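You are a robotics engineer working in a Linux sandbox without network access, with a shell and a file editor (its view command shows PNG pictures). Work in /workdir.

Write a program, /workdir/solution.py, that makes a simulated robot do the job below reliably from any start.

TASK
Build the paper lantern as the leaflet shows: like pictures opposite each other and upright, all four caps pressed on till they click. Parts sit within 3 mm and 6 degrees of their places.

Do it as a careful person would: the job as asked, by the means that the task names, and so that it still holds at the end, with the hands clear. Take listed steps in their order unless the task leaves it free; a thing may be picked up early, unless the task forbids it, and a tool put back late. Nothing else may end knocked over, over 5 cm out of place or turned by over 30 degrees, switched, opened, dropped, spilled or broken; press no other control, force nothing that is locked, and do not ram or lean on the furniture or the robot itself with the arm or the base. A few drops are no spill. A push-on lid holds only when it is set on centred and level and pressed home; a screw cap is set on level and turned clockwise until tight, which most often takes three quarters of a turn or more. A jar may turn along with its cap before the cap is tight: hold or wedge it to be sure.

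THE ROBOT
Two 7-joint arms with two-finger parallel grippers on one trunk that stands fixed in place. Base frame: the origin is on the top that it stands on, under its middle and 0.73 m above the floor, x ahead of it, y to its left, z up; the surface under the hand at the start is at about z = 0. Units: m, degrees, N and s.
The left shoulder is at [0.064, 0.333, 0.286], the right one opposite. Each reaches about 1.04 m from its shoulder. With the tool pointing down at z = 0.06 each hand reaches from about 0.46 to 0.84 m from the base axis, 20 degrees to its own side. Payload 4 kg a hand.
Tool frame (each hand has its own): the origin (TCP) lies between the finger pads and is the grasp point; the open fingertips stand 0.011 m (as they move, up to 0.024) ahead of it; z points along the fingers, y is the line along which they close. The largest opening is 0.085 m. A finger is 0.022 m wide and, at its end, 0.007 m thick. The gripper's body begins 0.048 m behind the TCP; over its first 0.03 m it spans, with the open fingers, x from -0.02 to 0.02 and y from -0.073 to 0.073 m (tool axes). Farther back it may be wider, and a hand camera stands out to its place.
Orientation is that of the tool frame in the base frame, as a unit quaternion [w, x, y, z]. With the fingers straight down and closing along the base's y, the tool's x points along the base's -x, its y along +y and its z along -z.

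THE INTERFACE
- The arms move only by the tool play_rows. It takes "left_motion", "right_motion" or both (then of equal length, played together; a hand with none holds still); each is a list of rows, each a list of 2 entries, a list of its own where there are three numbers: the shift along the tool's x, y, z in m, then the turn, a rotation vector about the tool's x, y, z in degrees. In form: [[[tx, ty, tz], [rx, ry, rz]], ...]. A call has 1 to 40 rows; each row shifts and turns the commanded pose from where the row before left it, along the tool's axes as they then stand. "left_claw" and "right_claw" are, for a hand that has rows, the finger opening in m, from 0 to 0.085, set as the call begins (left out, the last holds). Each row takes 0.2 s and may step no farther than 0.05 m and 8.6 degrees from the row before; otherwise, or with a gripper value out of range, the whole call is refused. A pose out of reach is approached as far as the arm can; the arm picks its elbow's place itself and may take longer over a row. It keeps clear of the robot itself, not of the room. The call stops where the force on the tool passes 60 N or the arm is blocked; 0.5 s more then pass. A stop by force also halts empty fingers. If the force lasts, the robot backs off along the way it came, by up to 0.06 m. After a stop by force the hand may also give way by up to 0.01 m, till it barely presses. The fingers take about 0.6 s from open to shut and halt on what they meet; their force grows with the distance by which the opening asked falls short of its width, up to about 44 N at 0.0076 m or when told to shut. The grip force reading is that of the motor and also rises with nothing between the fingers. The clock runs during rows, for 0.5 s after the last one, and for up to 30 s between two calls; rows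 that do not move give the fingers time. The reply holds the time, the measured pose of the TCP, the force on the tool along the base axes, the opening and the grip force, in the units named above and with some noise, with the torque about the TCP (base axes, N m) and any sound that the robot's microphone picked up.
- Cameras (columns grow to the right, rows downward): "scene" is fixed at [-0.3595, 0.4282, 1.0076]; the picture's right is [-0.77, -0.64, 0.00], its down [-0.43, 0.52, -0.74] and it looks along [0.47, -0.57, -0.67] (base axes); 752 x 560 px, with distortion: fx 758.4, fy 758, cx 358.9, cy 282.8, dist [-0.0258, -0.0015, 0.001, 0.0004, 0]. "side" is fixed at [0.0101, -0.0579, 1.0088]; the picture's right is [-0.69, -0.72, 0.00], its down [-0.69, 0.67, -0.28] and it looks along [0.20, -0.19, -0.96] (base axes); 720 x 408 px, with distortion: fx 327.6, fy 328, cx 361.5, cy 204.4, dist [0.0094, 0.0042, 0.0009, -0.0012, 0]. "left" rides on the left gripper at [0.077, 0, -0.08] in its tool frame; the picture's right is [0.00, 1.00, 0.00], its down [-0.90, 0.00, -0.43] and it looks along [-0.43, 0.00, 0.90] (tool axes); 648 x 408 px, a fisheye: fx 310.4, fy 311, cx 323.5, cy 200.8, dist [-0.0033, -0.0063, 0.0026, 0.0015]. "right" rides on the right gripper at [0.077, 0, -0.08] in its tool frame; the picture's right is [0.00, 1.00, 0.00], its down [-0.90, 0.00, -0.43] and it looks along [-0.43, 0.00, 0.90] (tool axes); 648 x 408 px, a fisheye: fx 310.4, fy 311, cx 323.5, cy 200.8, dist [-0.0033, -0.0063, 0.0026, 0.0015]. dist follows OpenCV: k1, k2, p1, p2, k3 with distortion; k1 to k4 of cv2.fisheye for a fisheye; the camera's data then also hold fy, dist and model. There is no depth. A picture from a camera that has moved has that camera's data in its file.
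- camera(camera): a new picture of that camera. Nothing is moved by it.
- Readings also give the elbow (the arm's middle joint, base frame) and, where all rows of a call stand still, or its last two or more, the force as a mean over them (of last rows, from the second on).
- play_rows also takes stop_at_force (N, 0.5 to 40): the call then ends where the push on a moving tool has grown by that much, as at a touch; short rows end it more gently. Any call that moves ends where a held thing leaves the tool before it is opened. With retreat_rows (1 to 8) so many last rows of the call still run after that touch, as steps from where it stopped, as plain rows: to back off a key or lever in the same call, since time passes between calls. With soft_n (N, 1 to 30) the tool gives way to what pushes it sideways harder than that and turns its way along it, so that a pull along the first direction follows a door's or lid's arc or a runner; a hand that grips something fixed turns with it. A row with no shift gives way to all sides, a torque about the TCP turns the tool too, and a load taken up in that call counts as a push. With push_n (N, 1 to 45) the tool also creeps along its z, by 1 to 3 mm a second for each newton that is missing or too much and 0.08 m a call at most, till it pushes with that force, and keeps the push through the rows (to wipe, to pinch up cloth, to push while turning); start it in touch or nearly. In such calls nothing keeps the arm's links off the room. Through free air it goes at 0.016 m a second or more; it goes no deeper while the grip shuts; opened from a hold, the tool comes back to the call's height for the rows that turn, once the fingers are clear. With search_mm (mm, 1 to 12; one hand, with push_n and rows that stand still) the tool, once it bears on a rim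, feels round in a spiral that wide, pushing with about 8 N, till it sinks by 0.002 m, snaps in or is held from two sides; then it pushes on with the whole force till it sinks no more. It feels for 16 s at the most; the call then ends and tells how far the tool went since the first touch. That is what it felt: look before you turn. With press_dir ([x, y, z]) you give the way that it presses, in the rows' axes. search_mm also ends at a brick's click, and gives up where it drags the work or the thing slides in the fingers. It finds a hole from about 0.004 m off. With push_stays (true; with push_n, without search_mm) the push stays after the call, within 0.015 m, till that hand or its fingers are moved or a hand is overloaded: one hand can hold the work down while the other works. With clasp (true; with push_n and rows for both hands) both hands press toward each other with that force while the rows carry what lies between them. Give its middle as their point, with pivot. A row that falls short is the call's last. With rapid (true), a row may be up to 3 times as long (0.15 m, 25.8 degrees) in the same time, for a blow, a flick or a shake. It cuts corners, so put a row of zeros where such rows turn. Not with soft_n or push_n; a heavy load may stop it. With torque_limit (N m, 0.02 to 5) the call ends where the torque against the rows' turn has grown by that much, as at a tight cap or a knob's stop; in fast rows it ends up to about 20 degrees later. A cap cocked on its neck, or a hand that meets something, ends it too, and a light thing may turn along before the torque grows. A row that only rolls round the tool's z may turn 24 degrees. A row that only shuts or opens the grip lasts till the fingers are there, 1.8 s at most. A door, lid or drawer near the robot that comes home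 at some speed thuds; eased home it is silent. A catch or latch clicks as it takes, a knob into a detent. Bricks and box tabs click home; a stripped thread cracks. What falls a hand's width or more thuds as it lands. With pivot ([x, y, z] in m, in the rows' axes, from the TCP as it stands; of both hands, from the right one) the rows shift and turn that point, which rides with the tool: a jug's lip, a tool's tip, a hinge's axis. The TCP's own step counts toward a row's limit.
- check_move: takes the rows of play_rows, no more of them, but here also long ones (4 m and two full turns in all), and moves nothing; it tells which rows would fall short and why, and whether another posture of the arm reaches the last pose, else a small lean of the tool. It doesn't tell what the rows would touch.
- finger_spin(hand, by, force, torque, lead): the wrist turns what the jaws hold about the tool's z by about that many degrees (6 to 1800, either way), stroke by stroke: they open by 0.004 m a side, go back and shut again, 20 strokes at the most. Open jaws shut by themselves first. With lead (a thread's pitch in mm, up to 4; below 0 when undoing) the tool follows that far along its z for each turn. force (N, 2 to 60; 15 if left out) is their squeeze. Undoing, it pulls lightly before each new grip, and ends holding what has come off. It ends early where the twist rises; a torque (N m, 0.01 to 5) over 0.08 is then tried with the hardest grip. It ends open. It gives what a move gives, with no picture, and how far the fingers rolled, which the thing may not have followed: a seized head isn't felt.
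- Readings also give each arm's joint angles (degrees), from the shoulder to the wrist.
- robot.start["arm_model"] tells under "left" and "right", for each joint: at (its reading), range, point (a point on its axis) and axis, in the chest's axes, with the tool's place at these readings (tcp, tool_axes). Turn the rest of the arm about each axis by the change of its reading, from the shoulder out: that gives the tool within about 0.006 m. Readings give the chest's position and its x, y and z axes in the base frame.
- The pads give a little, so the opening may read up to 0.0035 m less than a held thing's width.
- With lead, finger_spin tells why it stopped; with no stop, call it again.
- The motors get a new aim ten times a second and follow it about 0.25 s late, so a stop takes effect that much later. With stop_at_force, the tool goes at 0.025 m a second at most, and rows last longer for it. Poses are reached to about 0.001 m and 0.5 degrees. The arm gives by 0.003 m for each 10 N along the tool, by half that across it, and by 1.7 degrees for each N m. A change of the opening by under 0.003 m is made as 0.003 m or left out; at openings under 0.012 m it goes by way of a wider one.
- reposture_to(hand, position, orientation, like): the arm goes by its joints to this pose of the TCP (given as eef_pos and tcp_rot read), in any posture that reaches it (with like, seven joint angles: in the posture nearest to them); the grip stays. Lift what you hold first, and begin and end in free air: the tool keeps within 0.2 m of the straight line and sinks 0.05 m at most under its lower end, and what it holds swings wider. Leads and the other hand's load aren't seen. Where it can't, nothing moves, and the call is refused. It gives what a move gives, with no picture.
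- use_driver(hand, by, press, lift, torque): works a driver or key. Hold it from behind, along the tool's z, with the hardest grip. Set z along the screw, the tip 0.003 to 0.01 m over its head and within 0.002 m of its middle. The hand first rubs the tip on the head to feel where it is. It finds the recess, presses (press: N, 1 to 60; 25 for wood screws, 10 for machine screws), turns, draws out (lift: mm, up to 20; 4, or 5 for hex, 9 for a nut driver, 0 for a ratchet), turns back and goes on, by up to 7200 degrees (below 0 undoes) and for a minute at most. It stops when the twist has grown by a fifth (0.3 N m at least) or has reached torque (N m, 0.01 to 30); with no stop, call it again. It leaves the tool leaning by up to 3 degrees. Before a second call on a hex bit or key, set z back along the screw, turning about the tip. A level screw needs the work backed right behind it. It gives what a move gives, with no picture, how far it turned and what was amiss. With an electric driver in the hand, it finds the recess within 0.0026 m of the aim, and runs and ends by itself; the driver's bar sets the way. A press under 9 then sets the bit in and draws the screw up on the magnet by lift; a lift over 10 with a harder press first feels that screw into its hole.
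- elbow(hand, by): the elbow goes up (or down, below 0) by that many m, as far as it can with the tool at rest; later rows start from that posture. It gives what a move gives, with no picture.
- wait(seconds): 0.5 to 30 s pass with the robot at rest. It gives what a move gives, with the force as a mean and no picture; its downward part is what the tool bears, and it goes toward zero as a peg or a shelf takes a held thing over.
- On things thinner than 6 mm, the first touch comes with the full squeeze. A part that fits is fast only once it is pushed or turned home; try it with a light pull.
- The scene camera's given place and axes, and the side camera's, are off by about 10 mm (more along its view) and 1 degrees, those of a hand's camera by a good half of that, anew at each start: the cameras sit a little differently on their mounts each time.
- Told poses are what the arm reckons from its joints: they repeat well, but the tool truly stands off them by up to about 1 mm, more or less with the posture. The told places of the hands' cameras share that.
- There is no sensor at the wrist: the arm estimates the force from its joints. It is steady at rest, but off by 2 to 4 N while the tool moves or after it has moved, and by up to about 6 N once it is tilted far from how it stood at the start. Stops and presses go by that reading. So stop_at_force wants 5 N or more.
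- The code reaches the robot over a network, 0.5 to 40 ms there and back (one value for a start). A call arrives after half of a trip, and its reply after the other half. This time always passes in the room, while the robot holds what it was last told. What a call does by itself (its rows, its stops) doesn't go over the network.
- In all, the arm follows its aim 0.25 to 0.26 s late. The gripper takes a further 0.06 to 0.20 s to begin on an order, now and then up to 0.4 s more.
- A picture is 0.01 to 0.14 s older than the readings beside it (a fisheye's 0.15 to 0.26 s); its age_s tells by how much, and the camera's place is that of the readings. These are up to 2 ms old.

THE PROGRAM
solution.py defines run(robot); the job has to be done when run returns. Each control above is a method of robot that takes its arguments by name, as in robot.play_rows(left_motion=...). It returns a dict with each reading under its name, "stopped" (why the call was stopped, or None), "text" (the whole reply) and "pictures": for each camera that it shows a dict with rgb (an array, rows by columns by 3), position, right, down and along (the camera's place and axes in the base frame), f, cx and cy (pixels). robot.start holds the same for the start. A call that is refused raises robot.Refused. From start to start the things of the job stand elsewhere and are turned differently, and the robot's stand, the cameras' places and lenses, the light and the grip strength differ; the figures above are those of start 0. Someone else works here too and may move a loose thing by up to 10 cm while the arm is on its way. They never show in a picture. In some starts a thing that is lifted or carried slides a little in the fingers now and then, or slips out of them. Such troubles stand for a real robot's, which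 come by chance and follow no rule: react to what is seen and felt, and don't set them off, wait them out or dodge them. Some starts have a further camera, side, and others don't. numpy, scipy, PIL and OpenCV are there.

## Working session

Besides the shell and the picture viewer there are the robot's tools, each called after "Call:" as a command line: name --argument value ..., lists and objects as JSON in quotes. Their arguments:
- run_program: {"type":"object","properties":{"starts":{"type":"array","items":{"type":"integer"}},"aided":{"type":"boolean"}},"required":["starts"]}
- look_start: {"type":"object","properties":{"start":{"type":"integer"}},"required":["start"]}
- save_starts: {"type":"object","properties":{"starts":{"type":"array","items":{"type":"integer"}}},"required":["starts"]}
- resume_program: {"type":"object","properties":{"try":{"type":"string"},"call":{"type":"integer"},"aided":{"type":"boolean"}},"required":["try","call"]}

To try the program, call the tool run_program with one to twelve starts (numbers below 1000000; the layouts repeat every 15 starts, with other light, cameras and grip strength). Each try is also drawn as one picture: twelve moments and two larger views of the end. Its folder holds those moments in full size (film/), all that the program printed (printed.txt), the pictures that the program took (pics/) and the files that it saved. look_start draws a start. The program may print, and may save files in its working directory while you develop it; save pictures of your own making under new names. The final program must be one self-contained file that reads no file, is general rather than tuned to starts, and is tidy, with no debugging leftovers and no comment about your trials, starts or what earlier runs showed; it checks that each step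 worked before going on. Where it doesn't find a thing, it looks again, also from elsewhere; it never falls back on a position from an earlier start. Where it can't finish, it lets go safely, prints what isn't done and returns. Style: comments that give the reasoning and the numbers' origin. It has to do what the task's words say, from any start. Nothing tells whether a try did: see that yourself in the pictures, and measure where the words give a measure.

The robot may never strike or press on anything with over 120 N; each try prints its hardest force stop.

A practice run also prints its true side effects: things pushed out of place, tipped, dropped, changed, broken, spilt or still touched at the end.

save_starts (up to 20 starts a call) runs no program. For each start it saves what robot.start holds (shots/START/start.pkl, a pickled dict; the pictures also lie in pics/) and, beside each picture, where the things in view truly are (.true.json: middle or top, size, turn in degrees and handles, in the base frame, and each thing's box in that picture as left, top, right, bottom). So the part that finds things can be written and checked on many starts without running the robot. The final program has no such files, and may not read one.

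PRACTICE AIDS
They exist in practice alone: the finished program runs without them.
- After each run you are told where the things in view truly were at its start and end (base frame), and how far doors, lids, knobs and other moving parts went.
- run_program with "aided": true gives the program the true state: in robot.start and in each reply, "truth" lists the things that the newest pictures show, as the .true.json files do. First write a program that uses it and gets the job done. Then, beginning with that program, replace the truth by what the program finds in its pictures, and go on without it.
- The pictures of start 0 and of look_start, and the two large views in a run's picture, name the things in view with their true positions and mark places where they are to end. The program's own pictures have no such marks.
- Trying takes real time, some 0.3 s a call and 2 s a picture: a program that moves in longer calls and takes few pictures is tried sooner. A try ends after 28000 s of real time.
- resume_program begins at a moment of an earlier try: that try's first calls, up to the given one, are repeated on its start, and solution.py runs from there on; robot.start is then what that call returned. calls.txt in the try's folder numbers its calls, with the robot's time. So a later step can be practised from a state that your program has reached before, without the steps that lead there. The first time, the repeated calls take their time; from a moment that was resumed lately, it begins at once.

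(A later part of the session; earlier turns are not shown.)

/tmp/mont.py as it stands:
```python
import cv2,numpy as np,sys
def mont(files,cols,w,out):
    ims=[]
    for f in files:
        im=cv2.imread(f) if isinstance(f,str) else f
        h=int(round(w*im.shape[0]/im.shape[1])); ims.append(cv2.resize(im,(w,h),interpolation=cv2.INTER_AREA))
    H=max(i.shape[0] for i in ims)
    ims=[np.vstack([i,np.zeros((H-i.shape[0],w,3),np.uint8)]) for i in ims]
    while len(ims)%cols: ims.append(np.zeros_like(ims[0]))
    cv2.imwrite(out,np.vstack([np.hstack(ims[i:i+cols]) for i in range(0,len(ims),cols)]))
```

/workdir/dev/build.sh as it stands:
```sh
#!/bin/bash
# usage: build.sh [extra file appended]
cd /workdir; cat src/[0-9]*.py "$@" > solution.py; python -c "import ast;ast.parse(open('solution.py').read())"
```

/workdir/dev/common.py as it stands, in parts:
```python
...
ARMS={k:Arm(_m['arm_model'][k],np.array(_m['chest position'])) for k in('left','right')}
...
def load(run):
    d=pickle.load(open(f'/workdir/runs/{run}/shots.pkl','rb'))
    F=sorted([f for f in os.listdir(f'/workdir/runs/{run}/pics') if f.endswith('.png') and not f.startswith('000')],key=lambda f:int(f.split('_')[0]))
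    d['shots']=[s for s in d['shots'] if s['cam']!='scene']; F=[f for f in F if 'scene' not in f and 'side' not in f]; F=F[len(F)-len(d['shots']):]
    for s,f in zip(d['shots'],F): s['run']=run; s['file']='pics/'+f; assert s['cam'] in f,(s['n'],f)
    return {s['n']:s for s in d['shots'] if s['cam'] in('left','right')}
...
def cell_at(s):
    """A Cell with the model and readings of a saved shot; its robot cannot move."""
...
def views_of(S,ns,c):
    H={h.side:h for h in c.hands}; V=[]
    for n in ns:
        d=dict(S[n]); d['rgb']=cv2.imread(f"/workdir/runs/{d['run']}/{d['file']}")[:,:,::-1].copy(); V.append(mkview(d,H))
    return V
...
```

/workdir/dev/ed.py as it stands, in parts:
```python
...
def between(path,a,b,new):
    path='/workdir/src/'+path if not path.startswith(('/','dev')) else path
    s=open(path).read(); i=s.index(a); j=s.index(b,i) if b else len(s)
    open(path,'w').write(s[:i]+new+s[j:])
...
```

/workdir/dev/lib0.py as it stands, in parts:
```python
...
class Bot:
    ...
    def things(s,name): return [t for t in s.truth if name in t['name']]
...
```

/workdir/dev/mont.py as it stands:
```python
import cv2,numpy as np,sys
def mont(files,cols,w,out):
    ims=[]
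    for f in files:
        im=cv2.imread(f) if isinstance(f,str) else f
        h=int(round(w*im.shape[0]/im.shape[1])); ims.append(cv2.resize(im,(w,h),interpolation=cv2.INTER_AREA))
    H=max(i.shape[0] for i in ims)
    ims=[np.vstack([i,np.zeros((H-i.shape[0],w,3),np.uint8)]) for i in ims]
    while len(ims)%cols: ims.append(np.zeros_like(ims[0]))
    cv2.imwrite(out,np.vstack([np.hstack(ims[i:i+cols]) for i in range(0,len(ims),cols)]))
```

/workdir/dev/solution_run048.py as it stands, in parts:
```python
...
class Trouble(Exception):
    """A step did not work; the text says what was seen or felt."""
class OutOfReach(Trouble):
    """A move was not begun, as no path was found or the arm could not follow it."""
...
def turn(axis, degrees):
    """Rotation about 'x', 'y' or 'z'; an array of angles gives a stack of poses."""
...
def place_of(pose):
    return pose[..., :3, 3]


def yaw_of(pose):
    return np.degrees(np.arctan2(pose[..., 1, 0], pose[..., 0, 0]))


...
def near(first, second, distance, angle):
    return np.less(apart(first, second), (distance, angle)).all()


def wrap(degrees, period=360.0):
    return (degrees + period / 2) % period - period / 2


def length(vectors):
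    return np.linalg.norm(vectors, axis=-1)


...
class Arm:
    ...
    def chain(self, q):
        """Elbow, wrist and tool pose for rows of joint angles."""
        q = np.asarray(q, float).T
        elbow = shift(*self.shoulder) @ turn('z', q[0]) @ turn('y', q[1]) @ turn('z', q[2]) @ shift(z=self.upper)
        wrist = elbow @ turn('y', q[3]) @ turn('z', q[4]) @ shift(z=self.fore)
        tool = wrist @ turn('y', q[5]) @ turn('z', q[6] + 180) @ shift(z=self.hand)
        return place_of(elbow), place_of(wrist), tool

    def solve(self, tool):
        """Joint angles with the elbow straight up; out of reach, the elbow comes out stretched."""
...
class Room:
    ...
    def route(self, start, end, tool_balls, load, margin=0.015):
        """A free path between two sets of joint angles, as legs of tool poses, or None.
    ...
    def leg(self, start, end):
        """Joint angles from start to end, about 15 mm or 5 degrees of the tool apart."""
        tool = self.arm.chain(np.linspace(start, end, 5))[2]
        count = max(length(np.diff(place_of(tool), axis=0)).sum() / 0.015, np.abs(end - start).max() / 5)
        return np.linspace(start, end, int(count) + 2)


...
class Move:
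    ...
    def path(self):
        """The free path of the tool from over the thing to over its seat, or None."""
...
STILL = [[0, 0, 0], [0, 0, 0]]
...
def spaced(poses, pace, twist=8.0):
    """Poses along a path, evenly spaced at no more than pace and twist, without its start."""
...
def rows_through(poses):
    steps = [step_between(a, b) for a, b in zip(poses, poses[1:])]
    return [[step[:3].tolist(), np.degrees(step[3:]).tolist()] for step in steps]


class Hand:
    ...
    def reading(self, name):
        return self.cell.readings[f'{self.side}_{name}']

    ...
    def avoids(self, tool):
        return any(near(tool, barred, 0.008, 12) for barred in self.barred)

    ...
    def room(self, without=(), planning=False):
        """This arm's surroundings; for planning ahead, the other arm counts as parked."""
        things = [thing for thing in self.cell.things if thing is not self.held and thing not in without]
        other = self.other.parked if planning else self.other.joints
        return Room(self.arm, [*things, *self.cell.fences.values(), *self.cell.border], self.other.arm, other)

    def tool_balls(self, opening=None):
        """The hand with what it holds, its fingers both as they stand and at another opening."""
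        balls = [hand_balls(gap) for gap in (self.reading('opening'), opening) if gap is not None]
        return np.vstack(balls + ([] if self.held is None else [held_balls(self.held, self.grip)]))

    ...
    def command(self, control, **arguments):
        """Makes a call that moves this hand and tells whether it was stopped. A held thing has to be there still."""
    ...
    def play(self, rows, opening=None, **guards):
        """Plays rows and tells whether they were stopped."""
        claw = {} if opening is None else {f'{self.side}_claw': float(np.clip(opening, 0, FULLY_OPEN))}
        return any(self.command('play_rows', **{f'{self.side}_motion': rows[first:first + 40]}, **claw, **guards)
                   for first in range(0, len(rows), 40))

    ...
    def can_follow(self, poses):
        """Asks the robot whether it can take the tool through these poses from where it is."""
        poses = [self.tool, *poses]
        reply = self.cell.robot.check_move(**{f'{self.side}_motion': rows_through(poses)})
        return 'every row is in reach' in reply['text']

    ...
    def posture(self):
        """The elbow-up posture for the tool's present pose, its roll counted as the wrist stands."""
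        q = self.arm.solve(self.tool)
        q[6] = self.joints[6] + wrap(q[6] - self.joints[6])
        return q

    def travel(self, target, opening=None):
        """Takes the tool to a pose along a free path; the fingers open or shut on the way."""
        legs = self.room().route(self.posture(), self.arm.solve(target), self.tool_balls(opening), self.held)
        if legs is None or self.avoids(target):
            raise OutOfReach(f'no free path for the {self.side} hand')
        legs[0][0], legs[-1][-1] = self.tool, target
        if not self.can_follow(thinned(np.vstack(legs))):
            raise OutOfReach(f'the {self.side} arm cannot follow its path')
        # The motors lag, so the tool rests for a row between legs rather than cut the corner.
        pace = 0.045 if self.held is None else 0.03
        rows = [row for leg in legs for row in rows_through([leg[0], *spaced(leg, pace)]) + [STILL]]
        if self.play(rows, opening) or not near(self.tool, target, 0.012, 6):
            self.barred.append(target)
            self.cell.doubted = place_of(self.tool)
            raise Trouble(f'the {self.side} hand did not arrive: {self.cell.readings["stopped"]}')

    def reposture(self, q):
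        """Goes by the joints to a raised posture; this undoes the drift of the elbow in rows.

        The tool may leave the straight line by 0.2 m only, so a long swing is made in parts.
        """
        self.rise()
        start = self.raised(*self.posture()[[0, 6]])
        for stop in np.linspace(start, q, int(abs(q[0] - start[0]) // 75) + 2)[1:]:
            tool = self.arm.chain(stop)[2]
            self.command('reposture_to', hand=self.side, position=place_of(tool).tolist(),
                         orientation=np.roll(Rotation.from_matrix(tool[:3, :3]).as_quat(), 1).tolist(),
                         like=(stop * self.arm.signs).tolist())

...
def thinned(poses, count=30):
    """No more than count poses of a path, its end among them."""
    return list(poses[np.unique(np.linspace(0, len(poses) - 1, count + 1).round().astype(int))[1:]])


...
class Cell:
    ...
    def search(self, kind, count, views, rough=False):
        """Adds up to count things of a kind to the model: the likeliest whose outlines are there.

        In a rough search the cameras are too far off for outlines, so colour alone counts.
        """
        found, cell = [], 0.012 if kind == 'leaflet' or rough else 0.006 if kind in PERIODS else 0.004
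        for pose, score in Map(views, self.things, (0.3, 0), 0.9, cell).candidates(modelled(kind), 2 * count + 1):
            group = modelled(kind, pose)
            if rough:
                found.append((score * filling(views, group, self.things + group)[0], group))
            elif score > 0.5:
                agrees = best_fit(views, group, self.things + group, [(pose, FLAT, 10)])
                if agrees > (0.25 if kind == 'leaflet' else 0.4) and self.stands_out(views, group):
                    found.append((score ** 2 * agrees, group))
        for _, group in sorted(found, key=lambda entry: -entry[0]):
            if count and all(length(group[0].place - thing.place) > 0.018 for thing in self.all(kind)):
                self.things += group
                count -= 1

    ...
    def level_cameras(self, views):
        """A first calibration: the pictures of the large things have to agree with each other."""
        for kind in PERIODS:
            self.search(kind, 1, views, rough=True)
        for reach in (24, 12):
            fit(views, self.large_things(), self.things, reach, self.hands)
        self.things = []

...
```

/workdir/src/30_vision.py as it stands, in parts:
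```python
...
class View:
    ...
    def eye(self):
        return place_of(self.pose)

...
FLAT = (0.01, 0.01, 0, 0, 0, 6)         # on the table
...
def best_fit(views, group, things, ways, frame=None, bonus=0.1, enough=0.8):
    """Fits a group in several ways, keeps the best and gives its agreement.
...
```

```bash
cd /workdir && python - <<'E'
import sys; sys.path.insert(0,'dev'); from ed import *
sub(C,'''                agrees = best_fit(views, group, self.things + group, [(pose, FLAT, 10)])
''','''                agrees = best_fit(views, group, self.things + group, [(pose, FLAT, 10)])
                if kind == 'leaflet':       # it covers the same ground either way round
                    ways = [(way, FLAT, 10) for way in group[0].pose @ turn('z', (0, 180))]
                    agrees = best_fit(views, group, self.things + group, ways, bonus=0)
''')
E
dev/build.sh; cat > /tmp/b.py <<'E'
import sys; sys.path.insert(0,'dev')
from common import *
for d in sorted(glob.glob('runs/0[2-9]*/shots.pkl'))[int(sys.argv[1])::2]:
    run=d.split('/')[1]
    try: S=load(run)
    except Exception: continue
    ns=list(S)
    if not ns or S[ns[0]]['things']: continue
    tr=[x for s in S.values() for x in s['truth'] or [] if 'leaflet' in x['name']]
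    if not tr: continue
    c=cell_at(S[ns[0]]); c.things=[]
    for h in c.hands: h.mount=np.eye(4); h.doubt=0.008
    V=[v for v in views_of(S,[n for n in ns[:8] if not S[n]['things']],c) if v.useful]
    c.level_cameras(V); c.search('leaflet',1,V)
    if not c.things: print(run,'none'); continue
    t=c.things[0]; e=wrap(yaw_of(t.pose)-tr[0]['yaw']); dd=length((t.middle-tr[0]['centre'])[:2])
    print('BAD' if abs(e)>2 or dd>0.008 else 'ok',run,'%.0f %.0f'%(e,dd*1e3),flush=True)
E
export OPENBLAS_NUM_THREADS=1; python /tmp/b.py 0 > /tmp/b0.txt 2>&1 & python /tmp/b.py 1 > /tmp/b1.txt 2>&1; wait; cat /tmp/b[01].txt | grep -c ^ok; cat /tmp/b[01].txt | grep -v ^ok
```

```text
71
```

```bash
cd /workdir && ls runs/048_start1009/film runs/048_start1009/pics | head -24; cat runs/048_start1009/pics/$(ls runs/048_start1009/pics | grep json | sed -n 40p) | head -c 600; python - <<'E'
import json,glob,os,numpy as np
calls=[l.split() for l in open('/workdir/runs/048_start1009/calls.txt')]
cams=[c for c in calls if c[3]=='camera']
F=sorted([f for f in glob.glob('/workdir/runs/048_start1009/pics/*.json') if not os.path.basename(f).startswith('000')],key=lambda f:int(os.path.basename(f).split('_')[0]))
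print(len(cams),len(F))
for c,f in zip(cams,F):
    d=json.load(open(f))
    if 300<float(c[1])<1080: print(c[0],c[1],os.path.basename(f)[:-5],np.round(d['position'],2),np.round(d['along'],1))
E
```

```text
runs/048_start1009/film:
00_0s.png
01_56s.png
02_104s.png
03_181s.png
04_292s.png
05_407s.png
06_623s.png
07_827s.png
08_1038s.png
09_1302s.png
10_1522s.png
11_1837s.png

runs/048_start1009/pics:
000_left.json
000_left.png
000_right.json
000_right.png
000_scene.json
000_scene.png
000_side.json
000_side.png
014_left.json
{"position": [0.0151, 0.0504, 0.361], "right": [0.8673, 0.453, -0.2065], "down": [0.4509, -0.5389, 0.7116], "along": [0.2111, -0.7102, -0.6716], "f": 310.4, "cx": 323.5, "cy": 200.8, "fy": 311.0, "dist": [-0.0033, -0.0063, 0.0026, 0.0015], "model": "fisheye", "age_s": 0.231}144 144
197 304.1 227_right [ 0.28 -0.35  0.2 ] [-0.8 -0.4 -0.3]
201 309.1 232_right [ 0.05 -0.1   0.2 ] [-0.1 -0.9 -0.3]
215 322.3 246_right [ 0.06 -0.04  0.22] [-0.1 -0.9 -0.4]
222 335.2 254_right [-0.09 -0.28  0.29] [ 0.6  0.4 -0.7]
232 360.4 265_left [-0.06 -0.2   0.35] [ 0.5  0.1 -0.9]
239 374.3 273_left [ 0.14 -0.05  0.29] [-0.4 -0.7 -0.7]
243 380.3 277_left [ 0.16 -0.3   0.32] [-0.4  0.4 -0.8]
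247 387.7 282_left [ 0.19 -0.26  0.24] [-0.6  0.1 -0.8]
251 395.0 286_left [ 0.02 -0.12  0.18] [-0.  -0.8 -0.6]
255 396.9 290_left [ 0.02 -0.12  0.18] [-0.  -0.8 -0.6]
260 409.0 296_left [ 0.17 -0.34  0.26] [-0.4  0.2 -0.9]
264 417.9 300_left [ 0.14 -0.13  0.15] [-0.5 -0.7 -0.4]
272 434.3 309_right [ 0.28 -0.6   0.28] [-0.3  0.6 -0.8]
285 446.4 322_right [ 0.27 -0.58  0.25] [-0.3  0.6 -0.8]
289 452.5 326_right [ 0.17 -0.13  0.26] [-0.1 -0.6 -0.8]
303 465.9 341_right [ 0.17 -0.11  0.28] [-0.1 -0.7 -0.8]
310 476.2 348_right [ 0.27 -0.37  0.26] [-0.4  0.7 -0.6]
314 481.3 353_right [ 0.26 -0.56  0.28] [-0.3  0.6 -0.8]
329 494.8 368_right [ 0.25 -0.54  0.25] [-0.3  0.6 -0.8]
333 501.7 372_right [ 0.18 -0.02  0.26] [-0.1 -0.6 -0.8]
352 518.8 392_right [ 0.19 -0.02  0.27] [-0.1 -0.6 -0.8]
366 532.1 407_right [ 0.18 -0.    0.3 ] [-0.1 -0.6 -0.8]
373 540.1 414_right [ 0.28 -0.01  0.28] [-0.5 -0.5 -0.7]
377 548.4 418_right [ 0.32 -0.5   0.31] [-0.4 -0.2 -0.9]
392 562.2 434_right [ 0.32 -0.5   0.28] [-0.4 -0.2 -0.9]
396 570.9 438_right [ 0.06 -0.03  0.28] [-0.  -0.4 -0.9]
410 584.3 452_right [ 0.06 -0.03  0.31] [-0.  -0.4 -0.9]
417 593.0 460_right [0.04 0.   0.31] [ 0.1 -0.5 -0.8]
436 651.0 480_left [-0.21 -0.17  0.28] [ 0.6  0.1 -0.8]
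441 665.3 486_left [ 0.09 -0.05  0.29] [-0.4 -0.7 -0.6]
445 670.8 490_left [ 0.1  -0.23  0.34] [-0.3  0.2 -0.9]
453 690.5 498_right [ 0.19 -0.37  0.23] [-0.6 -0.1 -0.8]
457 696.3 502_right [-0.01 -0.15  0.24] [ 0.  -0.8 -0.7]
469 715.7 515_right [-0.16 -0.34  0.2 ] [ 0.7 -0.1 -0.7]
473 722.9 519_right [-0.01 -0.49  0.19] [-0.1  0.7 -0.7]
482 757.9 529_right [ 0.   -0.2   0.17] [-0.1 -0.7 -0.7]
486 772.6 533_right [-0.14 -0.45  0.13] [ 0.6  0.6 -0.5]
495 796.3 543_right [-0.13 -0.2   0.13] [ 0.6 -0.6 -0.5]
500 812.7 548_right [ 0.07 -0.48  0.14] [-0.4  0.7 -0.6]
504 820.3 552_right [-0.02 -0.55  0.09] [ 0.1  0.9 -0.3]
517 832.4 566_right [-0.02 -0.49  0.08] [ 0.1  0.9 -0.3]
527 858.5 576_left [ 0.18 -0.41  0.33] [ 0.1 -0.3 -1. ]
534 870.0 583_left [ 0.23 -0.38  0.31] [-0.2 -0.3 -0.9]
538 872.7 588_left [ 0.24 -0.44  0.33] [-0.3 -0.1 -0.9]
546 894.4 596_right [ 0.23 -0.55  0.3 ] [ 0.3  0.2 -0.9]
560 907.8 610_right [ 0.18 -0.57  0.31] [ 0.3  0.2 -0.9]
564 918.6 615_right [ 0.14 -0.59  0.29] [ 0.6  0.3 -0.8]
577 931.0 628_right [ 0.16 -0.58  0.27] [ 0.6  0.3 -0.8]
581 940.1 632_right [ 0.05 -0.12  0.27] [-0.1 -0.6 -0.8]
591 950.4 642_right [ 0.05 -0.1   0.29] [-0.1 -0.6 -0.8]
598 963.2 649_right [-0.09 -0.3   0.28] [ 0.5  0.4 -0.7]
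608 987.7 660_left [-0.06 -0.2   0.34] [ 0.5  0.1 -0.9]
615 1001.9 667_left [ 0.14 -0.05  0.29] [-0.4 -0.7 -0.7]
619 1007.9 671_left [ 0.16 -0.3   0.32] [-0.4  0.4 -0.8]
627 1052.7 680_right [ 0.05 -0.1   0.3 ] [-0.1 -0.6 -0.8]
639 1064.1 692_right [ 0.05 -0.12  0.27] [-0.1 -0.6 -0.8]
643 1071.7 696_right [ 0.25 -0.53  0.27] [-0.3  0.6 -0.8]
```

```bash
cd /workdir && sed -n 515,528p runs/048_start1009/calls.txt; cat > solution.py <<'E'
def run(robot):
    print(robot.start['text'])
    robot.camera(camera='scene'); robot.camera(camera='left'); robot.camera(camera='right')
E
```

```text
515 831.6 s play_rows
516 832.3 s play_rows
517 832.4 s camera
518 833.0 s check_move
519 837.8 s play_rows
520 838.9 s play_rows
521 839.0 s check_move
522 843.3 s play_rows
523 849.1 s reposture_to
524 849.3 s check_move
525 857.8 s play_rows
526 858.5 s play_rows
527 858.5 s camera
528 859.0 s check_move
```

Call:
resume_program --try "048_start1009" --call 519

```text
start 1009: the program ran to its end; ended at 838 s after 3 calls; force stops 0; side effects: andon post0 is still touched; picture: runs/050_start1009/film.png
truly, at the start (base frame, m): lantern base middle [0.105, -0.169, 0.013], turned -96.0 degrees; battery candle middle [-0.049, -0.154, 0.036], turned 4.0 degrees; grooved post middle [0.178, -0.407, 0.095], turned -61.0 degrees; grooved post middle [0.202, -0.451, 0.095], turned 29.0 degrees; grooved post middle [0.226, -0.495, 0.095], turned -61.0 degrees; grooved post middle [0.25, -0.538, 0.095], turned -151.0 degrees; toadstool panel middle [0.098, 0.025, 0.071], turned -92.0 degrees; fir panel middle [0.143, 0.023, 0.071], turned -92.0 degrees; toadstool panel middle [0.233, 0.02, 0.071], turned -92.0 degrees; fir panel middle [0.188, 0.022,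 0.071], turned -92.0 degrees; crown frame middle [0.032, -0.529, 0.006], turned 106.0 degrees; post cap middle [-0.027, -0.314, 0.011], turned -84.0 degrees; post cap middle [0.26, -0.26, 0.011], turned 152.0 degrees; post cap middle [0.247, -0.12, 0.011], turned 151.0 degrees; post cap middle [-0.108, -0.333, 0.011], turned -5.0 degrees; paper lantern leaflet middle [0.407, -0.204, 0.133], turned -90.0 degrees
truly, at the end (base frame, m): lantern base middle [0.105, -0.169, 0.013], turned -96.0 degrees; battery candle middle [0.105, -0.169, 0.052], turned 26.0 degrees; grooved post middle [0.149, -0.534, 0.18], turned 124.0 degrees; grooved post middle [0.168, -0.118, 0.097], turned 174.0 degrees; grooved post middle [0.156, -0.233, 0.097], turned 83.0 degrees; grooved post middle [0.053, -0.105, 0.097], turned -96.0 degrees; toadstool panel middle [0.098, 0.025, 0.071], turned -92.0 degrees; fir panel middle [0.143, 0.023, 0.071], turned -92.0 degrees; toadstool panel middle [0.233, 0.02, 0.071], turned -92.0 degrees; fir panel middle [0.188, 0.022, 0.071], turned -92.0 degrees; crown frame middle [0.032, -0.529, 0.006], turned 106.0 degrees; post cap middle [-0.03, -0.314, 0.011], turned -84.0 degrees; post cap middle [0.26, -0.26, 0.011], turned 152.0 degrees; post cap middle [0.247, -0.12, 0.011], turned 151.0 degrees; post cap middle [-0.108, -0.333, 0.011], turned -5.0 degrees; post rack middle [0.214, -0.472, 0.012], turned -61.0 degrees
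time_s: 837.8
left_eef_pos: [0.1491, 0.6642, 0.45]
left_tcp_rot: [0.001, 0.792, 0.61, 0.002]
left_contact_force: [-0.9, -0.3, 1.0]
left_torque: [0.14, 0.03, 0.11]
left_opening: 0.0852
left_grasp_force: 0.0
left_joint angles: [-71.1, 4.8, 5.0, 75.3, -0.7, 99.9, 0.8]
left_elbow: [0.066, 0.3652, 0.7049]
right_eef_pos: [0.1692, -0.5491, 0.2247]
right_tcp_rot: [-0.339, -0.344, 0.866, 0.133]
right_contact_force: [2.0, -1.1, -1.1]
right_torque: [-0.02, 0.13, -0.08]
right_opening: 0.02
right_grasp_force: 19.5
right_joint angles: [7.6, 86.8, 124.0, 113.5, -32.4, 98.0, -11.7]
right_elbow: [0.4791, -0.2891, 0.3039]
right joints allow a turn about the tool's z of: [190.0, -280.0]
the right upper arm leant on something, up to 52 N
chest position: [-0.0003, -0.0001, 0.2861]
chest axes: [[1.0, 0.0, 0.0], [0.0, 1.0, 0.0], [0.0, 0.0, 1.0]]
hardest press of base, trunk or arm so far: 61 N
stops so far: 1
stopped in row 18 (right hand): the arm was blocked (upper arm on something outside); the commanded pose is now the measured one
```

```bash
cd /workdir && dev/build.sh; ls runs/050_start1009/pics | tail; grep -c "leant" runs/0[2-4]*/printed.txt | grep -v ":0"; grep -h "leant\|hardest press" runs/0[2-4]*/printed.txt | cut -c1-260 | head -20
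```

```text
570_scene.json
570_scene.png
571_left.json
571_left.png
572_right.json
572_right.png
```

View /workdir/runs/050_start1009/film.png

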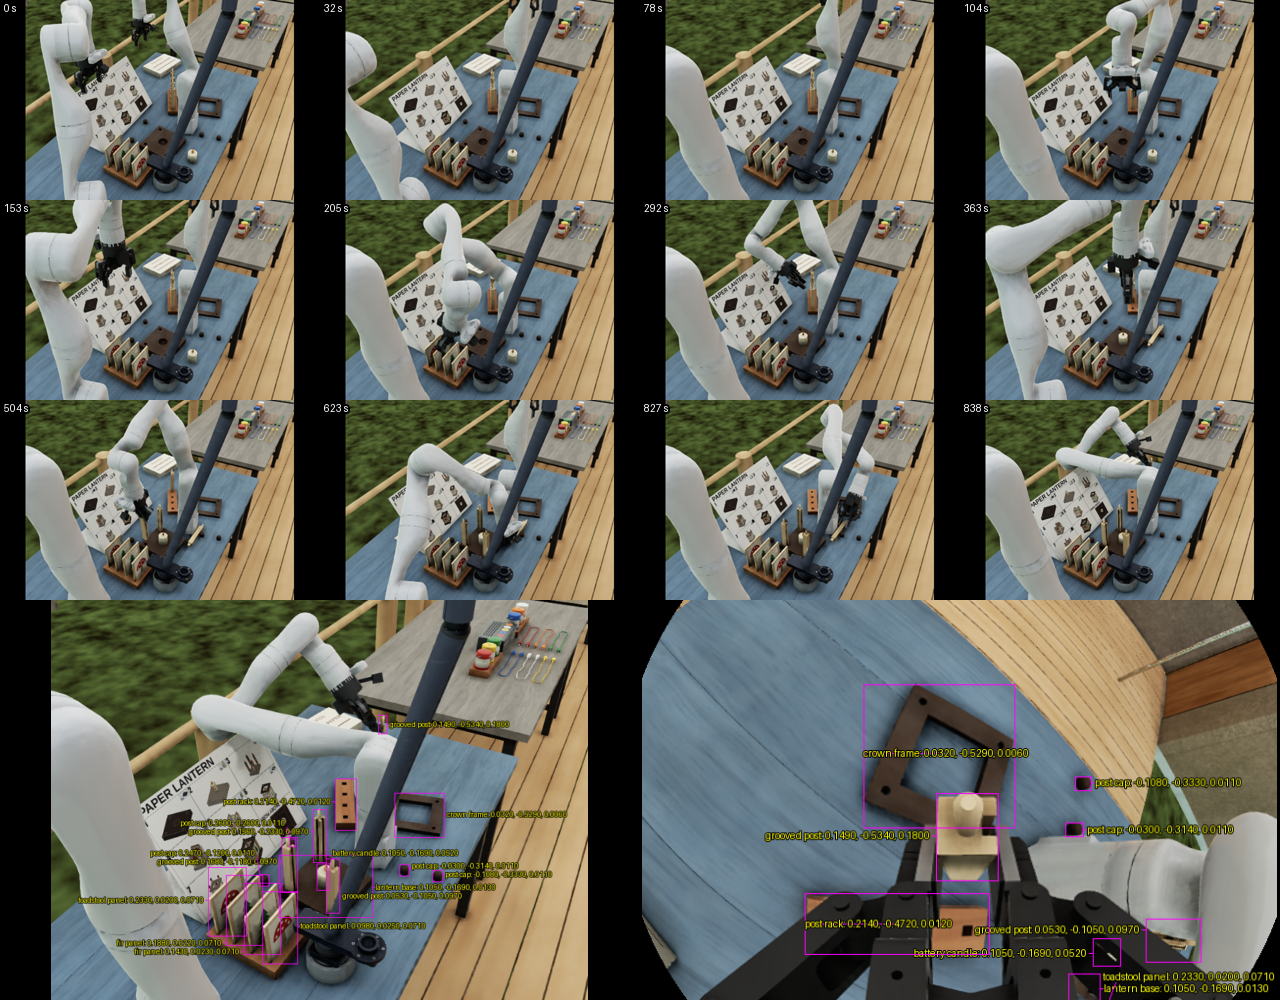

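```bash
cd /workdir && cat > /tmp/b.py <<'E'
import sys,re,ast; sys.path.insert(0,'dev')
from common import *
R=[]
for f in sorted(glob.glob('runs/0[2-4]*/log.txt')):
    prev={}
    for l in open(f):
        m=re.search(r'^(\d+) \S+ (\w) (\S+) (\d+) .* q (\[[^\]]*\])',l)
        if not m: continue
        a=ARMS['left' if m[2]=='l' else 'right']; q=np.array(ast.literal_eval(m[5]))*a.signs
        e,w,t=a.chain(q); e0=a.chain(a.solve(t))[0]; d=length(e-e0)
        R.append((d,e[2],e0[2],f.split('/')[1],int(m[1]),m[2],m[3][:30],int(m[4]),prev.get(m[2],0),q,length((w-a.shoulder)[:2])))
        prev[m[2]]=d
D=np.array([r[0] for r in R]); print(len(R),np.percentile(D,[50,90,99,99.9]))
Z=np.array([r[1] for r in R]); print('elbow z',np.percentile(Z,[0,0.1,1,10]))
J=[r for r in R if r[0]-r[8]>0.1]; print(len(J),'jumps >0.1', len(set(r[3] for r in J)),'runs')
for r in sorted(J,key=lambda r:r[1])[:25]: print('%.2f<-%.2f z %.2f/%.2f'%(r[0],r[8],r[1],r[2]),*r[3:8],r[9].astype(int),'%.2f'%r[10])
pickle.dump(R,open('/tmp/R.pkl','wb'))
E
OPENBLAS_NUM_THREADS=1 python /tmp/b.py
```

```text
42834 [0.038 0.127 0.21  0.366]
elbow z [0.22  0.322 0.423 0.533]
442 jumps >0.1 75 runs
0.26<-0.14 z 0.23/0.41 026_start60 1301 l command<_dropping<travel 18 [  8  97 -84  63  34  90  99] 0.62
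0.29<-0.07 z 0.27/0.45 026_start62 794 r command<_dropping<travel 24 [ -5  92  76  78 -27  72 -96] 0.57
0.26<-0.12 z 0.32/0.47 021_start41 195 l command<_dropping<travel 18 [ -9  85 -71  78  22  28  70] 0.57
0.42<-0.14 z 0.32/0.60 023_start45 597 r command<travel<go 21 [  8 -85  92 127  42  88 -86] 0.34
0.40<-0.17 z 0.36/0.62 037_start0 19 l command<step<_run 6 [ 20  80 -86 145 -68 -98 144] 0.24
0.37<-0.12 z 0.38/0.60 026_start60 683 r command<_dropping<travel 21 [  7 -77 100 126  39  81 -78] 0.35
0.36<-0.12 z 0.39/0.60 029_start1005 628 r command<travel<go 21 [  6 -76 101 126  39  79 -77] 0.35
0.16<-0.01 z 0.40/0.46 023_start46 1089 l command<travel<go 18 [ 46  74 -42  83 -16  57 123] 0.55
0.15<-0.04 z 0.42/0.48 031_start1002 227 l command<travel<go 24 [-51  71 -46  72  50 103  -5] 0.60
0.23<-0.03 z 0.44/0.54 039_start2018 965 r command<travel<go 27 [  6  69  59  95 -46 103 -94] 0.50
0.10<-0.00 z 0.44/0.48 032_start2005 786 l command<travel<go 40 [-59  68 -52  41  47  85 120] 0.68
0.18<-0.05 z 0.45/0.52 026_start65 311 l command<_dropping<travel 25 [ 51  67 -52  82   5  60 104] 0.56
0.41<-0.01 z 0.45/0.69 030_start64 898 r command<_dropping<travel 30 [  8 -67  77 137  42  90  52] 0.26
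0.17<-0.06 z 0.47/0.53 030_start67 1053 l command<_dropping<travel 29 [-30  64 -46  90  -7  43 104] 0.53
0.12<-0.00 z 0.47/0.52 032_start2002 791 l command<travel<go 40 [-45  64 -51  52  45  81 126] 0.65
0.27<-0.06 z 0.47/0.61 039_start2020 818 l command<travel<go 36 [-52  64 -74  95  64  74  70] 0.49
0.11<-0.00 z 0.48/0.51 030_start67 998 l command<_dropping<travel 36 [-46  63 -42  57  39  72  68] 0.64
0.22<-0.04 z 0.48/0.58 023_start32 738 l command<travel<go 30 [ 14  62 -65  85  58  71  61] 0.54
0.17<-0.00 z 0.48/0.56 032_start2007 785 l command<travel<go 40 [-49  62 -58  71  50  77  74] 0.59
0.12<-0.00 z 0.49/0.53 021_start41 176 l command<_dropping<travel 36 [-44  61 -42  68  74  61  90] 0.61
0.21<-0.05 z 0.49/0.59 030_start67 1116 l command<_dropping<travel 40 [-27  61 -71  71  52 104  56] 0.58
0.30<-0.07 z 0.49/0.63 022_start45 839 r command<_dropping<travel 31 [-91  61 -72 131  53 100  91] 0.32
0.15<-0.00 z 0.50/0.55 020_start34 644 l command<travel<go 31 [-44  60 -50  73  38  80 -33] 0.59
0.20<-0.05 z 0.50/0.58 026_start62 1022 l command<_dropping<travel 22 [ 13  60 -61  85  54  68  33] 0.54
0.15<-0.01 z 0.50/0.55 026_start64 890 l command<_dropping<travel 31 [-44  60 -48  72  36  79 -32] 0.59
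```

```bash
cd /workdir && cat > /tmp/b.py <<'E'
import sys,re,ast; sys.path.insert(0,'dev')
from common import *
R=pickle.load(open('/tmp/R.pkl','rb')); last={}; X=[]
for r in R:
    a=ARMS['left' if r[5]=='l' else 'right']; q0=a.solve(a.chain(r[9])[2]); k=(r[3],r[5])
    if k in last and 'travel' in r[6] and last[k][1]<0.06: X.append((abs(wrap(q0[0]-last[k][0][0])),r[0],r[2]-r[1],r[7],r[1]))
    last[k]=(q0,r[0])
X=np.array(X)
for lo,hi in zip((0,10,20,30,45,60,90,120),(10,20,30,45,60,90,120,360)):
    m=(X[:,0]>=lo)&(X[:,0]<hi); print(lo,hi,m.sum(),'drift',np.percentile(X[m,1],[50,90,100]),'sink',np.percentile(X[m,2],[50,90,100]),'minz',X[m,4].min().round(2))
E
OPENBLAS_NUM_THREADS=1 python /tmp/b.py; cat > solution.py <<'E'
def run(robot):
    for by in (0.1, 0.5, 0.5):
        try: r = robot.elbow(hand='right', by=by)
        except robot.Refused as e: print('refused', e); continue
        print([l for l in r['text'].split('\n') if not l.startswith(('left', 'chest'))])
E
```

```text
0 10 2416 drift [0.008 0.059 0.272] sink [0.    0.007 0.099] minz 0.37
10 20 539 drift [0.028 0.094 0.226] sink [0.002 0.018 0.072] minz 0.44
20 30 424 drift [0.024 0.089 0.236] sink [0.001 0.014 0.105] minz 0.4
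30 45 762 drift [0.025 0.074 0.206] sink [0.001 0.011 0.098] minz 0.4
45 60 623 drift [0.027 0.065 0.178] sink [0.001 0.006 0.046] minz 0.46
60 90 331 drift [0.04  0.111 0.217] sink [0.002 0.013 0.073] minz 0.44
90 120 266 drift [0.07  0.135 0.405] sink [0.007 0.038 0.238] minz 0.43
120 360 653 drift [0.088 0.16  0.274] sink [0.014 0.049 0.121] minz 0.37
```

Call:
resume_program --try "048_start1009" --call 519

```text
start 1009: the program ran to its end; ended at 839 s after 3 calls; force stops 0; side effects: andon post0 is still touched; picture: runs/051_start1009/film.png
truly, at the start (base frame, m): lantern base middle [0.105, -0.169, 0.013], turned -96.0 degrees; battery candle middle [-0.049, -0.154, 0.036], turned 4.0 degrees; grooved post middle [0.178, -0.407, 0.095], turned -61.0 degrees; grooved post middle [0.202, -0.451, 0.095], turned 29.0 degrees; grooved post middle [0.226, -0.495, 0.095], turned -61.0 degrees; grooved post middle [0.25, -0.538, 0.095], turned -151.0 degrees; toadstool panel middle [0.098, 0.025, 0.071], turned -92.0 degrees; fir panel middle [0.143, 0.023, 0.071], turned -92.0 degrees; toadstool panel middle [0.233, 0.02, 0.071], turned -92.0 degrees; fir panel middle [0.188, 0.022, 0.071], turned -92.0 degrees; crown frame middle [0.032, -0.529, 0.006], turned 106.0 degrees; post cap middle [-0.027, -0.314, 0.011], turned -84.0 degrees; post cap middle [0.26, -0.26, 0.011], turned 152.0 degrees; post cap middle [0.247, -0.12, 0.011], turned 151.0 degrees; post cap middle [-0.108, -0.333, 0.011], turned -5.0 degrees; paper lantern leaflet middle [0.407, -0.204, 0.133], turned -90.0 degrees
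truly, at the end (base frame, m): lantern base middle [0.105, -0.169, 0.013], turned -96.0 degrees; battery candle middle [0.105, -0.169, 0.052], turned 26.0 degrees; grooved post middle [0.149, -0.534, 0.18], turned 124.0 degrees; grooved post middle [0.168, -0.118, 0.097], turned 174.0 degrees; grooved post middle [0.156, -0.233, 0.097], turned 83.0 degrees; grooved post middle [0.053, -0.105, 0.097], turned -96.0 degrees; toadstool panel middle [0.098, 0.025, 0.071], turned -92.0 degrees; fir panel middle [0.143, 0.023, 0.071], turned -92.0 degrees; toadstool panel middle [0.233, 0.02, 0.071], turned -92.0 degrees; fir panel middle [0.188, 0.022, 0.071], turned -92.0 degrees; crown frame middle [0.032, -0.529, 0.006], turned 106.0 degrees; post cap middle [-0.03, -0.314, 0.011], turned -84.0 degrees; post cap middle [0.26, -0.26, 0.011], turned 152.0 degrees; post cap middle [0.247, -0.12, 0.011], turned 151.0 degrees; post cap middle [-0.108, -0.333, 0.011], turned -5.0 degrees; post rack middle [0.214, -0.472, 0.012], turned -61.0 degrees
['time_s: 839.2', 'right_eef_pos: [0.1693, -0.5491, 0.2245]', 'right_tcp_rot: [-0.338, -0.344, 0.866, 0.133]', 'right_contact_force: [1.1, 0.8, -0.5]', 'right_torque: [-0.09, 0.11, -0.11]', 'right_opening: 0.02', 'right_grasp_force: 20.1', 'right_joint angles: [13.9, 72.6, 109.1, 113.6, -25.2, 87.1, -29.4]', 'right_elbow: [0.455, -0.246, 0.4059]', 'hardest press of base, trunk or arm so far: 61 N', 'stops so far: 1']
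refused 0.5 is not a number from -0.4 to 0.4
refused 0.5 is not a number from -0.4 to 0.4
```

```bash
cd /workdir && cat > solution.py <<'E'
def run(robot):
    for by in (0.4, 0.4, 0.4, -0.05, 0.4):
        try: r = robot.elbow(hand='right', by=by)
        except robot.Refused as e: print('refused', e); continue
        print([l for l in r['text'].split('\n') if not l.startswith(('left', 'chest', 'right_tor', 'right_op', 'hard', 'stops'))])
E
```

```text
(no output)
```

Call:
resume_program --try "048_start1009" --call 519

```text
start 1009: the program ran to its end; ended at 848 s after 5 calls; force stops 0; side effects: andon post0 is still touched; picture: runs/052_start1009/film.png
truly, at the start (base frame, m): lantern base middle [0.105, -0.169, 0.013], turned -96.0 degrees; battery candle middle [-0.049, -0.154, 0.036], turned 4.0 degrees; grooved post middle [0.178, -0.407, 0.095], turned -61.0 degrees; grooved post middle [0.202, -0.451, 0.095], turned 29.0 degrees; grooved post middle [0.226, -0.495, 0.095], turned -61.0 degrees; grooved post middle [0.25, -0.538, 0.095], turned -151.0 degrees; toadstool panel middle [0.098, 0.025, 0.071], turned -92.0 degrees; fir panel middle [0.143, 0.023, 0.071], turned -92.0 degrees; toadstool panel middle [0.233, 0.02, 0.071], turned -92.0 degrees; fir panel middle [0.188, 0.022, 0.071], turned -92.0 degrees; crown frame middle [0.032, -0.529, 0.006], turned 106.0 degrees; post cap middle [-0.027, -0.314, 0.011], turned -84.0 degrees; post cap middle [0.26, -0.26, 0.011], turned 152.0 degrees; post cap middle [0.247, -0.12, 0.011], turned 151.0 degrees; post cap middle [-0.108, -0.333, 0.011], turned -5.0 degrees; paper lantern leaflet middle [0.407, -0.204, 0.133], turned -90.0 degrees
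truly, at the end (base frame, m): lantern base middle [0.105, -0.169, 0.013], turned -96.0 degrees; battery candle middle [0.105, -0.169, 0.052], turned 26.0 degrees; grooved post middle [0.149, -0.535, 0.18], turned 124.0 degrees; grooved post middle [0.168, -0.118, 0.097], turned 174.0 degrees; grooved post middle [0.156, -0.233, 0.097], turned 83.0 degrees; grooved post middle [0.053, -0.105, 0.097], turned -96.0 degrees; toadstool panel middle [0.098, 0.025, 0.071], turned -92.0 degrees; fir panel middle [0.143, 0.023, 0.071], turned -92.0 degrees; toadstool panel middle [0.233, 0.02, 0.071], turned -92.0 degrees; fir panel middle [0.188, 0.022, 0.071], turned -92.0 degrees; crown frame middle [0.032, -0.529, 0.006], turned 106.0 degrees; post cap middle [-0.03, -0.314, 0.011], turned -84.0 degrees; post cap middle [0.26, -0.26, 0.011], turned 152.0 degrees; post cap middle [0.247, -0.12, 0.011], turned 151.0 degrees; post cap middle [-0.108, -0.333, 0.011], turned -5.0 degrees; post rack middle [0.214, -0.472, 0.012], turned -61.0 degrees
['time_s: 842.3', 'right_eef_pos: [0.1691, -0.5493, 0.2247]', 'right_tcp_rot: [-0.339, -0.344, 0.866, 0.132]', 'right_contact_force: [2.4, -0.7, -1.3]', 'right_grasp_force: 19.6', 'right_joint angles: [-14.5, 23.9, 26.9, 112.7, 17.2, 79.2, -102.5]', 'right_elbow: [0.2261, -0.3792, 0.6691]', 'right hand out of reach, approached as far as the arm can: row 1']
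['time_s: 843.1', 'right_eef_pos: [0.1691, -0.5492, 0.2246]', 'right_tcp_rot: [-0.339, -0.344, 0.866, 0.133]', 'right_contact_force: [2.5, -0.6, -1.2]', 'right_grasp_force: 19.7', 'right_joint angles: [-14.5, 23.9, 27.0, 112.7, 17.2, 79.2, -102.5]', 'right_elbow: [0.2261, -0.3792, 0.6691]', 'right hand out of reach, approached as far as the arm can: row 1']
['time_s: 843.9', 'right_eef_pos: [0.1691, -0.5492, 0.2246]', 'right_tcp_rot: [-0.339, -0.344, 0.866, 0.133]', 'right_contact_force: [2.5, -0.7, -1.4]', 'right_grasp_force: 19.7', 'right_joint angles: [-14.5, 23.9, 27.0, 112.7, 17.2, 79.2, -102.5]', 'right_elbow: [0.2261, -0.3792, 0.6691]', 'right hand out of reach, approached as far as the arm can: row 1']
['time_s: 846.0', 'right_eef_pos: [0.1692, -0.5492, 0.2246]', 'right_tcp_rot: [-0.339, -0.344, 0.866, 0.132]', 'right_contact_force: [1.2, -0.6, -1.1]', 'right_grasp_force: 19.8', 'right_joint angles: [10.0, 35.3, 66.0, 113.5, 3.8, 75.3, -79.7]', 'right_elbow: [0.3058, -0.2959, 0.626]']
['time_s: 848.1', 'right_eef_pos: [0.1692, -0.5493, 0.2247]', 'right_tcp_rot: [-0.339, -0.344, 0.866, 0.132]', 'right_contact_force: [1.1, -0.4, -1.7]', 'right_grasp_force: 20.3', 'right_joint angles: [-14.1, 23.9, 27.4, 112.7, 17.1, 79.1, -102.3]', 'right_elbow: [0.2272, -0.3781, 0.669]', 'right hand out of reach, approached as far as the arm can: row 1']
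```

```bash
cd /workdir && python - <<'E'
import sys; sys.path.insert(0,'dev'); from ed import *
between(H,"    def travel(self","    def reposture(",'''    def lift_elbow(self):
        """In rows the arm may let its elbow sink to one side, where the paths leave no room for it."""
        if self.reading('elbow')[2] < self.arm.chain(self.posture())[0][2] - 0.025:
            self.command('elbow', hand=self.side, by=0.4)

    def travel(self, target, opening=None):
        """Takes the tool to a pose along a free path; the fingers open or shut on the way."""
        self.lift_elbow()
        legs = self.room().route(self.posture(), self.arm.solve(target), self.tool_balls(opening), self.held)
        if legs is None or self.avoids(target):
            raise OutOfReach(f'no free path for the {self.side} hand')
        legs[0][0], legs[-1][-1] = self.tool, target
        if not self.can_follow(thinned(np.vstack(legs))):
            raise OutOfReach(f'the {self.side} arm cannot follow its path')
        # The motors lag, so the tool rests for a row between legs rather than cut the corner.
        pace = 0.045 if self.held is None else 0.03
        rows = [row for leg in legs for row in rows_through([leg[0], *spaced(leg, pace)]) + [STILL]]
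        # Within 14 rows the elbow sinks by about 0.15 m at most, which leaves it over the leaflet.
        for stretch in np.array_split(np.array(rows, float), -(-len(rows) // 14)):
            if self.play(stretch.tolist(), opening):
                break
            self.lift_elbow()
        if self.cell.readings['stopped'] or not near(self.tool, target, 0.012, 6):
            self.barred.append(target)
            self.cell.doubted = place_of(self.tool)
            raise Trouble(f'the {self.side} hand did not arrive: {self.cell.readings["stopped"]}')

''')
E
grep -n "fingers met" -B6 -A12 runs/049_start1008/printed.txt | cut -c1-220; grep -n "base is not" -B8 -A8 runs/049_start1014/printed.txt | cut -c1-200
```

```text
105-    [546] look_at_held base(9) 0.80 by [0.1 0.6 0. ] 0.0 err [-0.7  1.   0.1] -0.5 t0 
106-    [576] check_part base(10) 0.69 by [ 0.1 -0.3  0. ] 0.1 err [-0.5  0.7  0.1] -0.4 t0 
107-    [576] check_part panel(1) 0.84 by [0.1 0.3 0.1] 0.1 err [ 0.6 -0.3  0.1] -0.4 t0 fir
108-MOVE [576] t=733 left crown [0.51  0.351 0.   ] to base cost 2 lean 0/0 cpu 2.3
109-    [584] fetch crown(1) 0.97 by [ 0.3 -1.1  0. ] 0.0 err [0.3 0.1 0.1] 0.0 t0 
110-  [591] t=760.0 play_rows stopped in row 13 (left hand): the force on the tool changed [] [0.5174, 0.2892, 0.0327] F [-0.8, -3.3, 2.6] 0.0521 0.1
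111:Going on after this: the fingers met something on their way to the crown
112-    [605] review post rack(1) 0.82 by [ 0.4 -0.5  0. ] 0.0 
113-    [605] review crown(1) 0.00 by [ 0. -0.  0.] 0.0 err [-16.7 -47.9   0.1] -2.0 t0 
114-    [605] review cap(1) 0.76 by [ 0.  -0.6  0. ] 0.0 err [-0.1  0.9 -0. ] 0.1 t0 
115-    [605] find crown(1) 0.94 by [16.5 47.9  0. ] 92.4 err [-0.1  0.   0.1] 0.4 t0 
116-    [605] find crown(1) 0.00 by [  59.1 -103.3   69.9] 90.2 err [  59.  -103.3   70. ] -42.4 t0 
117-    [605] find crown(1) 0.01 by [ 0.5 -3.2 14.5] 38.8 err [  59.5 -106.5   84.5] -38.3 t0 
118-    [605] find crown(1) 0.00 by [-341.6  239.2  -69.9] 120.9 err [-282.7  135.9    0.1] 5.8 t0 
119-    [605] find crown(1) 0.23 by [ 6.2 -2.4 51.9] 34.2 err [-276.5  133.5   52. ] 12.2 t0 
120-    [621] confirm crown(1) 0.86 by [-0.1 -0.2  0. ] 0.0 err [-0.3 -0.2  0.1] 0.4 t0 
121-MOVE [621] t=805 left crown [0.527 0.398 0.   ] to base cost 2 lean 0/0 cpu 2.9
122-    [625] fetch crown(1) 0.96 by [-0.3 -0.4 -0. ] 0.0 err [-0.6 -0.6  0.1] 0.3 t0 
123-    [640] look_at_held crown(1) 0.94 by [-0.4  1.   0.6] 0.2 err [-0.6  0.2  1. ] 0.5 t0 
102-    [526] look_at_held base(9) 0.76 by [-0.2  0.4 -0. ] 0.1 err [ 0.8 -0.2  0.1] -0.0 t0 
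103-    [556] check_part base(10) 0.71 by [-0.5 -0.3  0. ] 0.0 err [ 0.3 -0.5  0.1] -0.0 t0 
104-    [556] check_part panel(1) 0.98 by [-0.8 -0.2  0.1] 0.1 err [ 0.5 -0.7  0.1] -0.0 t0 fir
105-MOVE [556] t=746 right crown [0.488 0.254 0.   ] to base cost 2 lean 0/0 cpu 2.3
106-    [560] fetch crown(1) 0.95 by [-0.4 -0.5  0. ] 0.2 err [ 0.3 -0.   0.1] 0.5 t0 
107-    [575] look_at_held crown(1) 0.89 by [0.2 0.3 0.8] 0.2 err [ 0.6 -0.2  0.6] 0.1 t0 
108-    [579] look_at_held crown(1) 0.82 by [-0.  -0.2  0. ] 0.1 err [0.1 0.1 0.5] 0.1 t0 
109-    [579] look_at_held base(10) 0.23 by [ 0.3 -0.1  0. ] 0.0 err [ 0.5 -0.6  0.1] -0.0 t0 
110:Going on after this: the base is not where it was
111-    [599] review panel rack(1) 0.41 by [-3.6 -1.3  0. ] 0.1 err [ 0.3 -0.7  0. ] -0.6 t0 
112-    [599] review base(10) 0.68 by [-0.  -0.2  0. ] 0.1 err [ 0.5 -0.8  0.1] -0.2 t0 
113-    [599] review cap(1) 0.88 by [ 0.1 -0.3  0. ] 0.0 err [ 0.4 -0.3 -0. ] 0.1 t0 
114-    [599] review cap(1) 0.77 by [ 0.3 -0.2  0. ] 0.0 err [ 1.3 -0.2 -0. ] -0.5 t0 
115-MOVE [599] t=809 right crown [ 0.09  -0.68   0.425] to base cost 5 lean 0/0 cpu 0.6
116-    [607] look_at_held crown(1) 0.70 by [-0.1  0.5 -8.9] 1.4 err [-0.2 -0.1 -0.7] 0.4 t2 
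117-    [607] look_at_held base(10) 0.46 by [ 0.1 -0.1  0. ] 0.1 err [ 0.6 -0.8  0.1] -0.1 t0 
118-    [622] check_part base(11) 0.70 by [0.4 0.7 0. ] 0.0 err [ 1.  -0.1  0.1] -0.1 t0 
```

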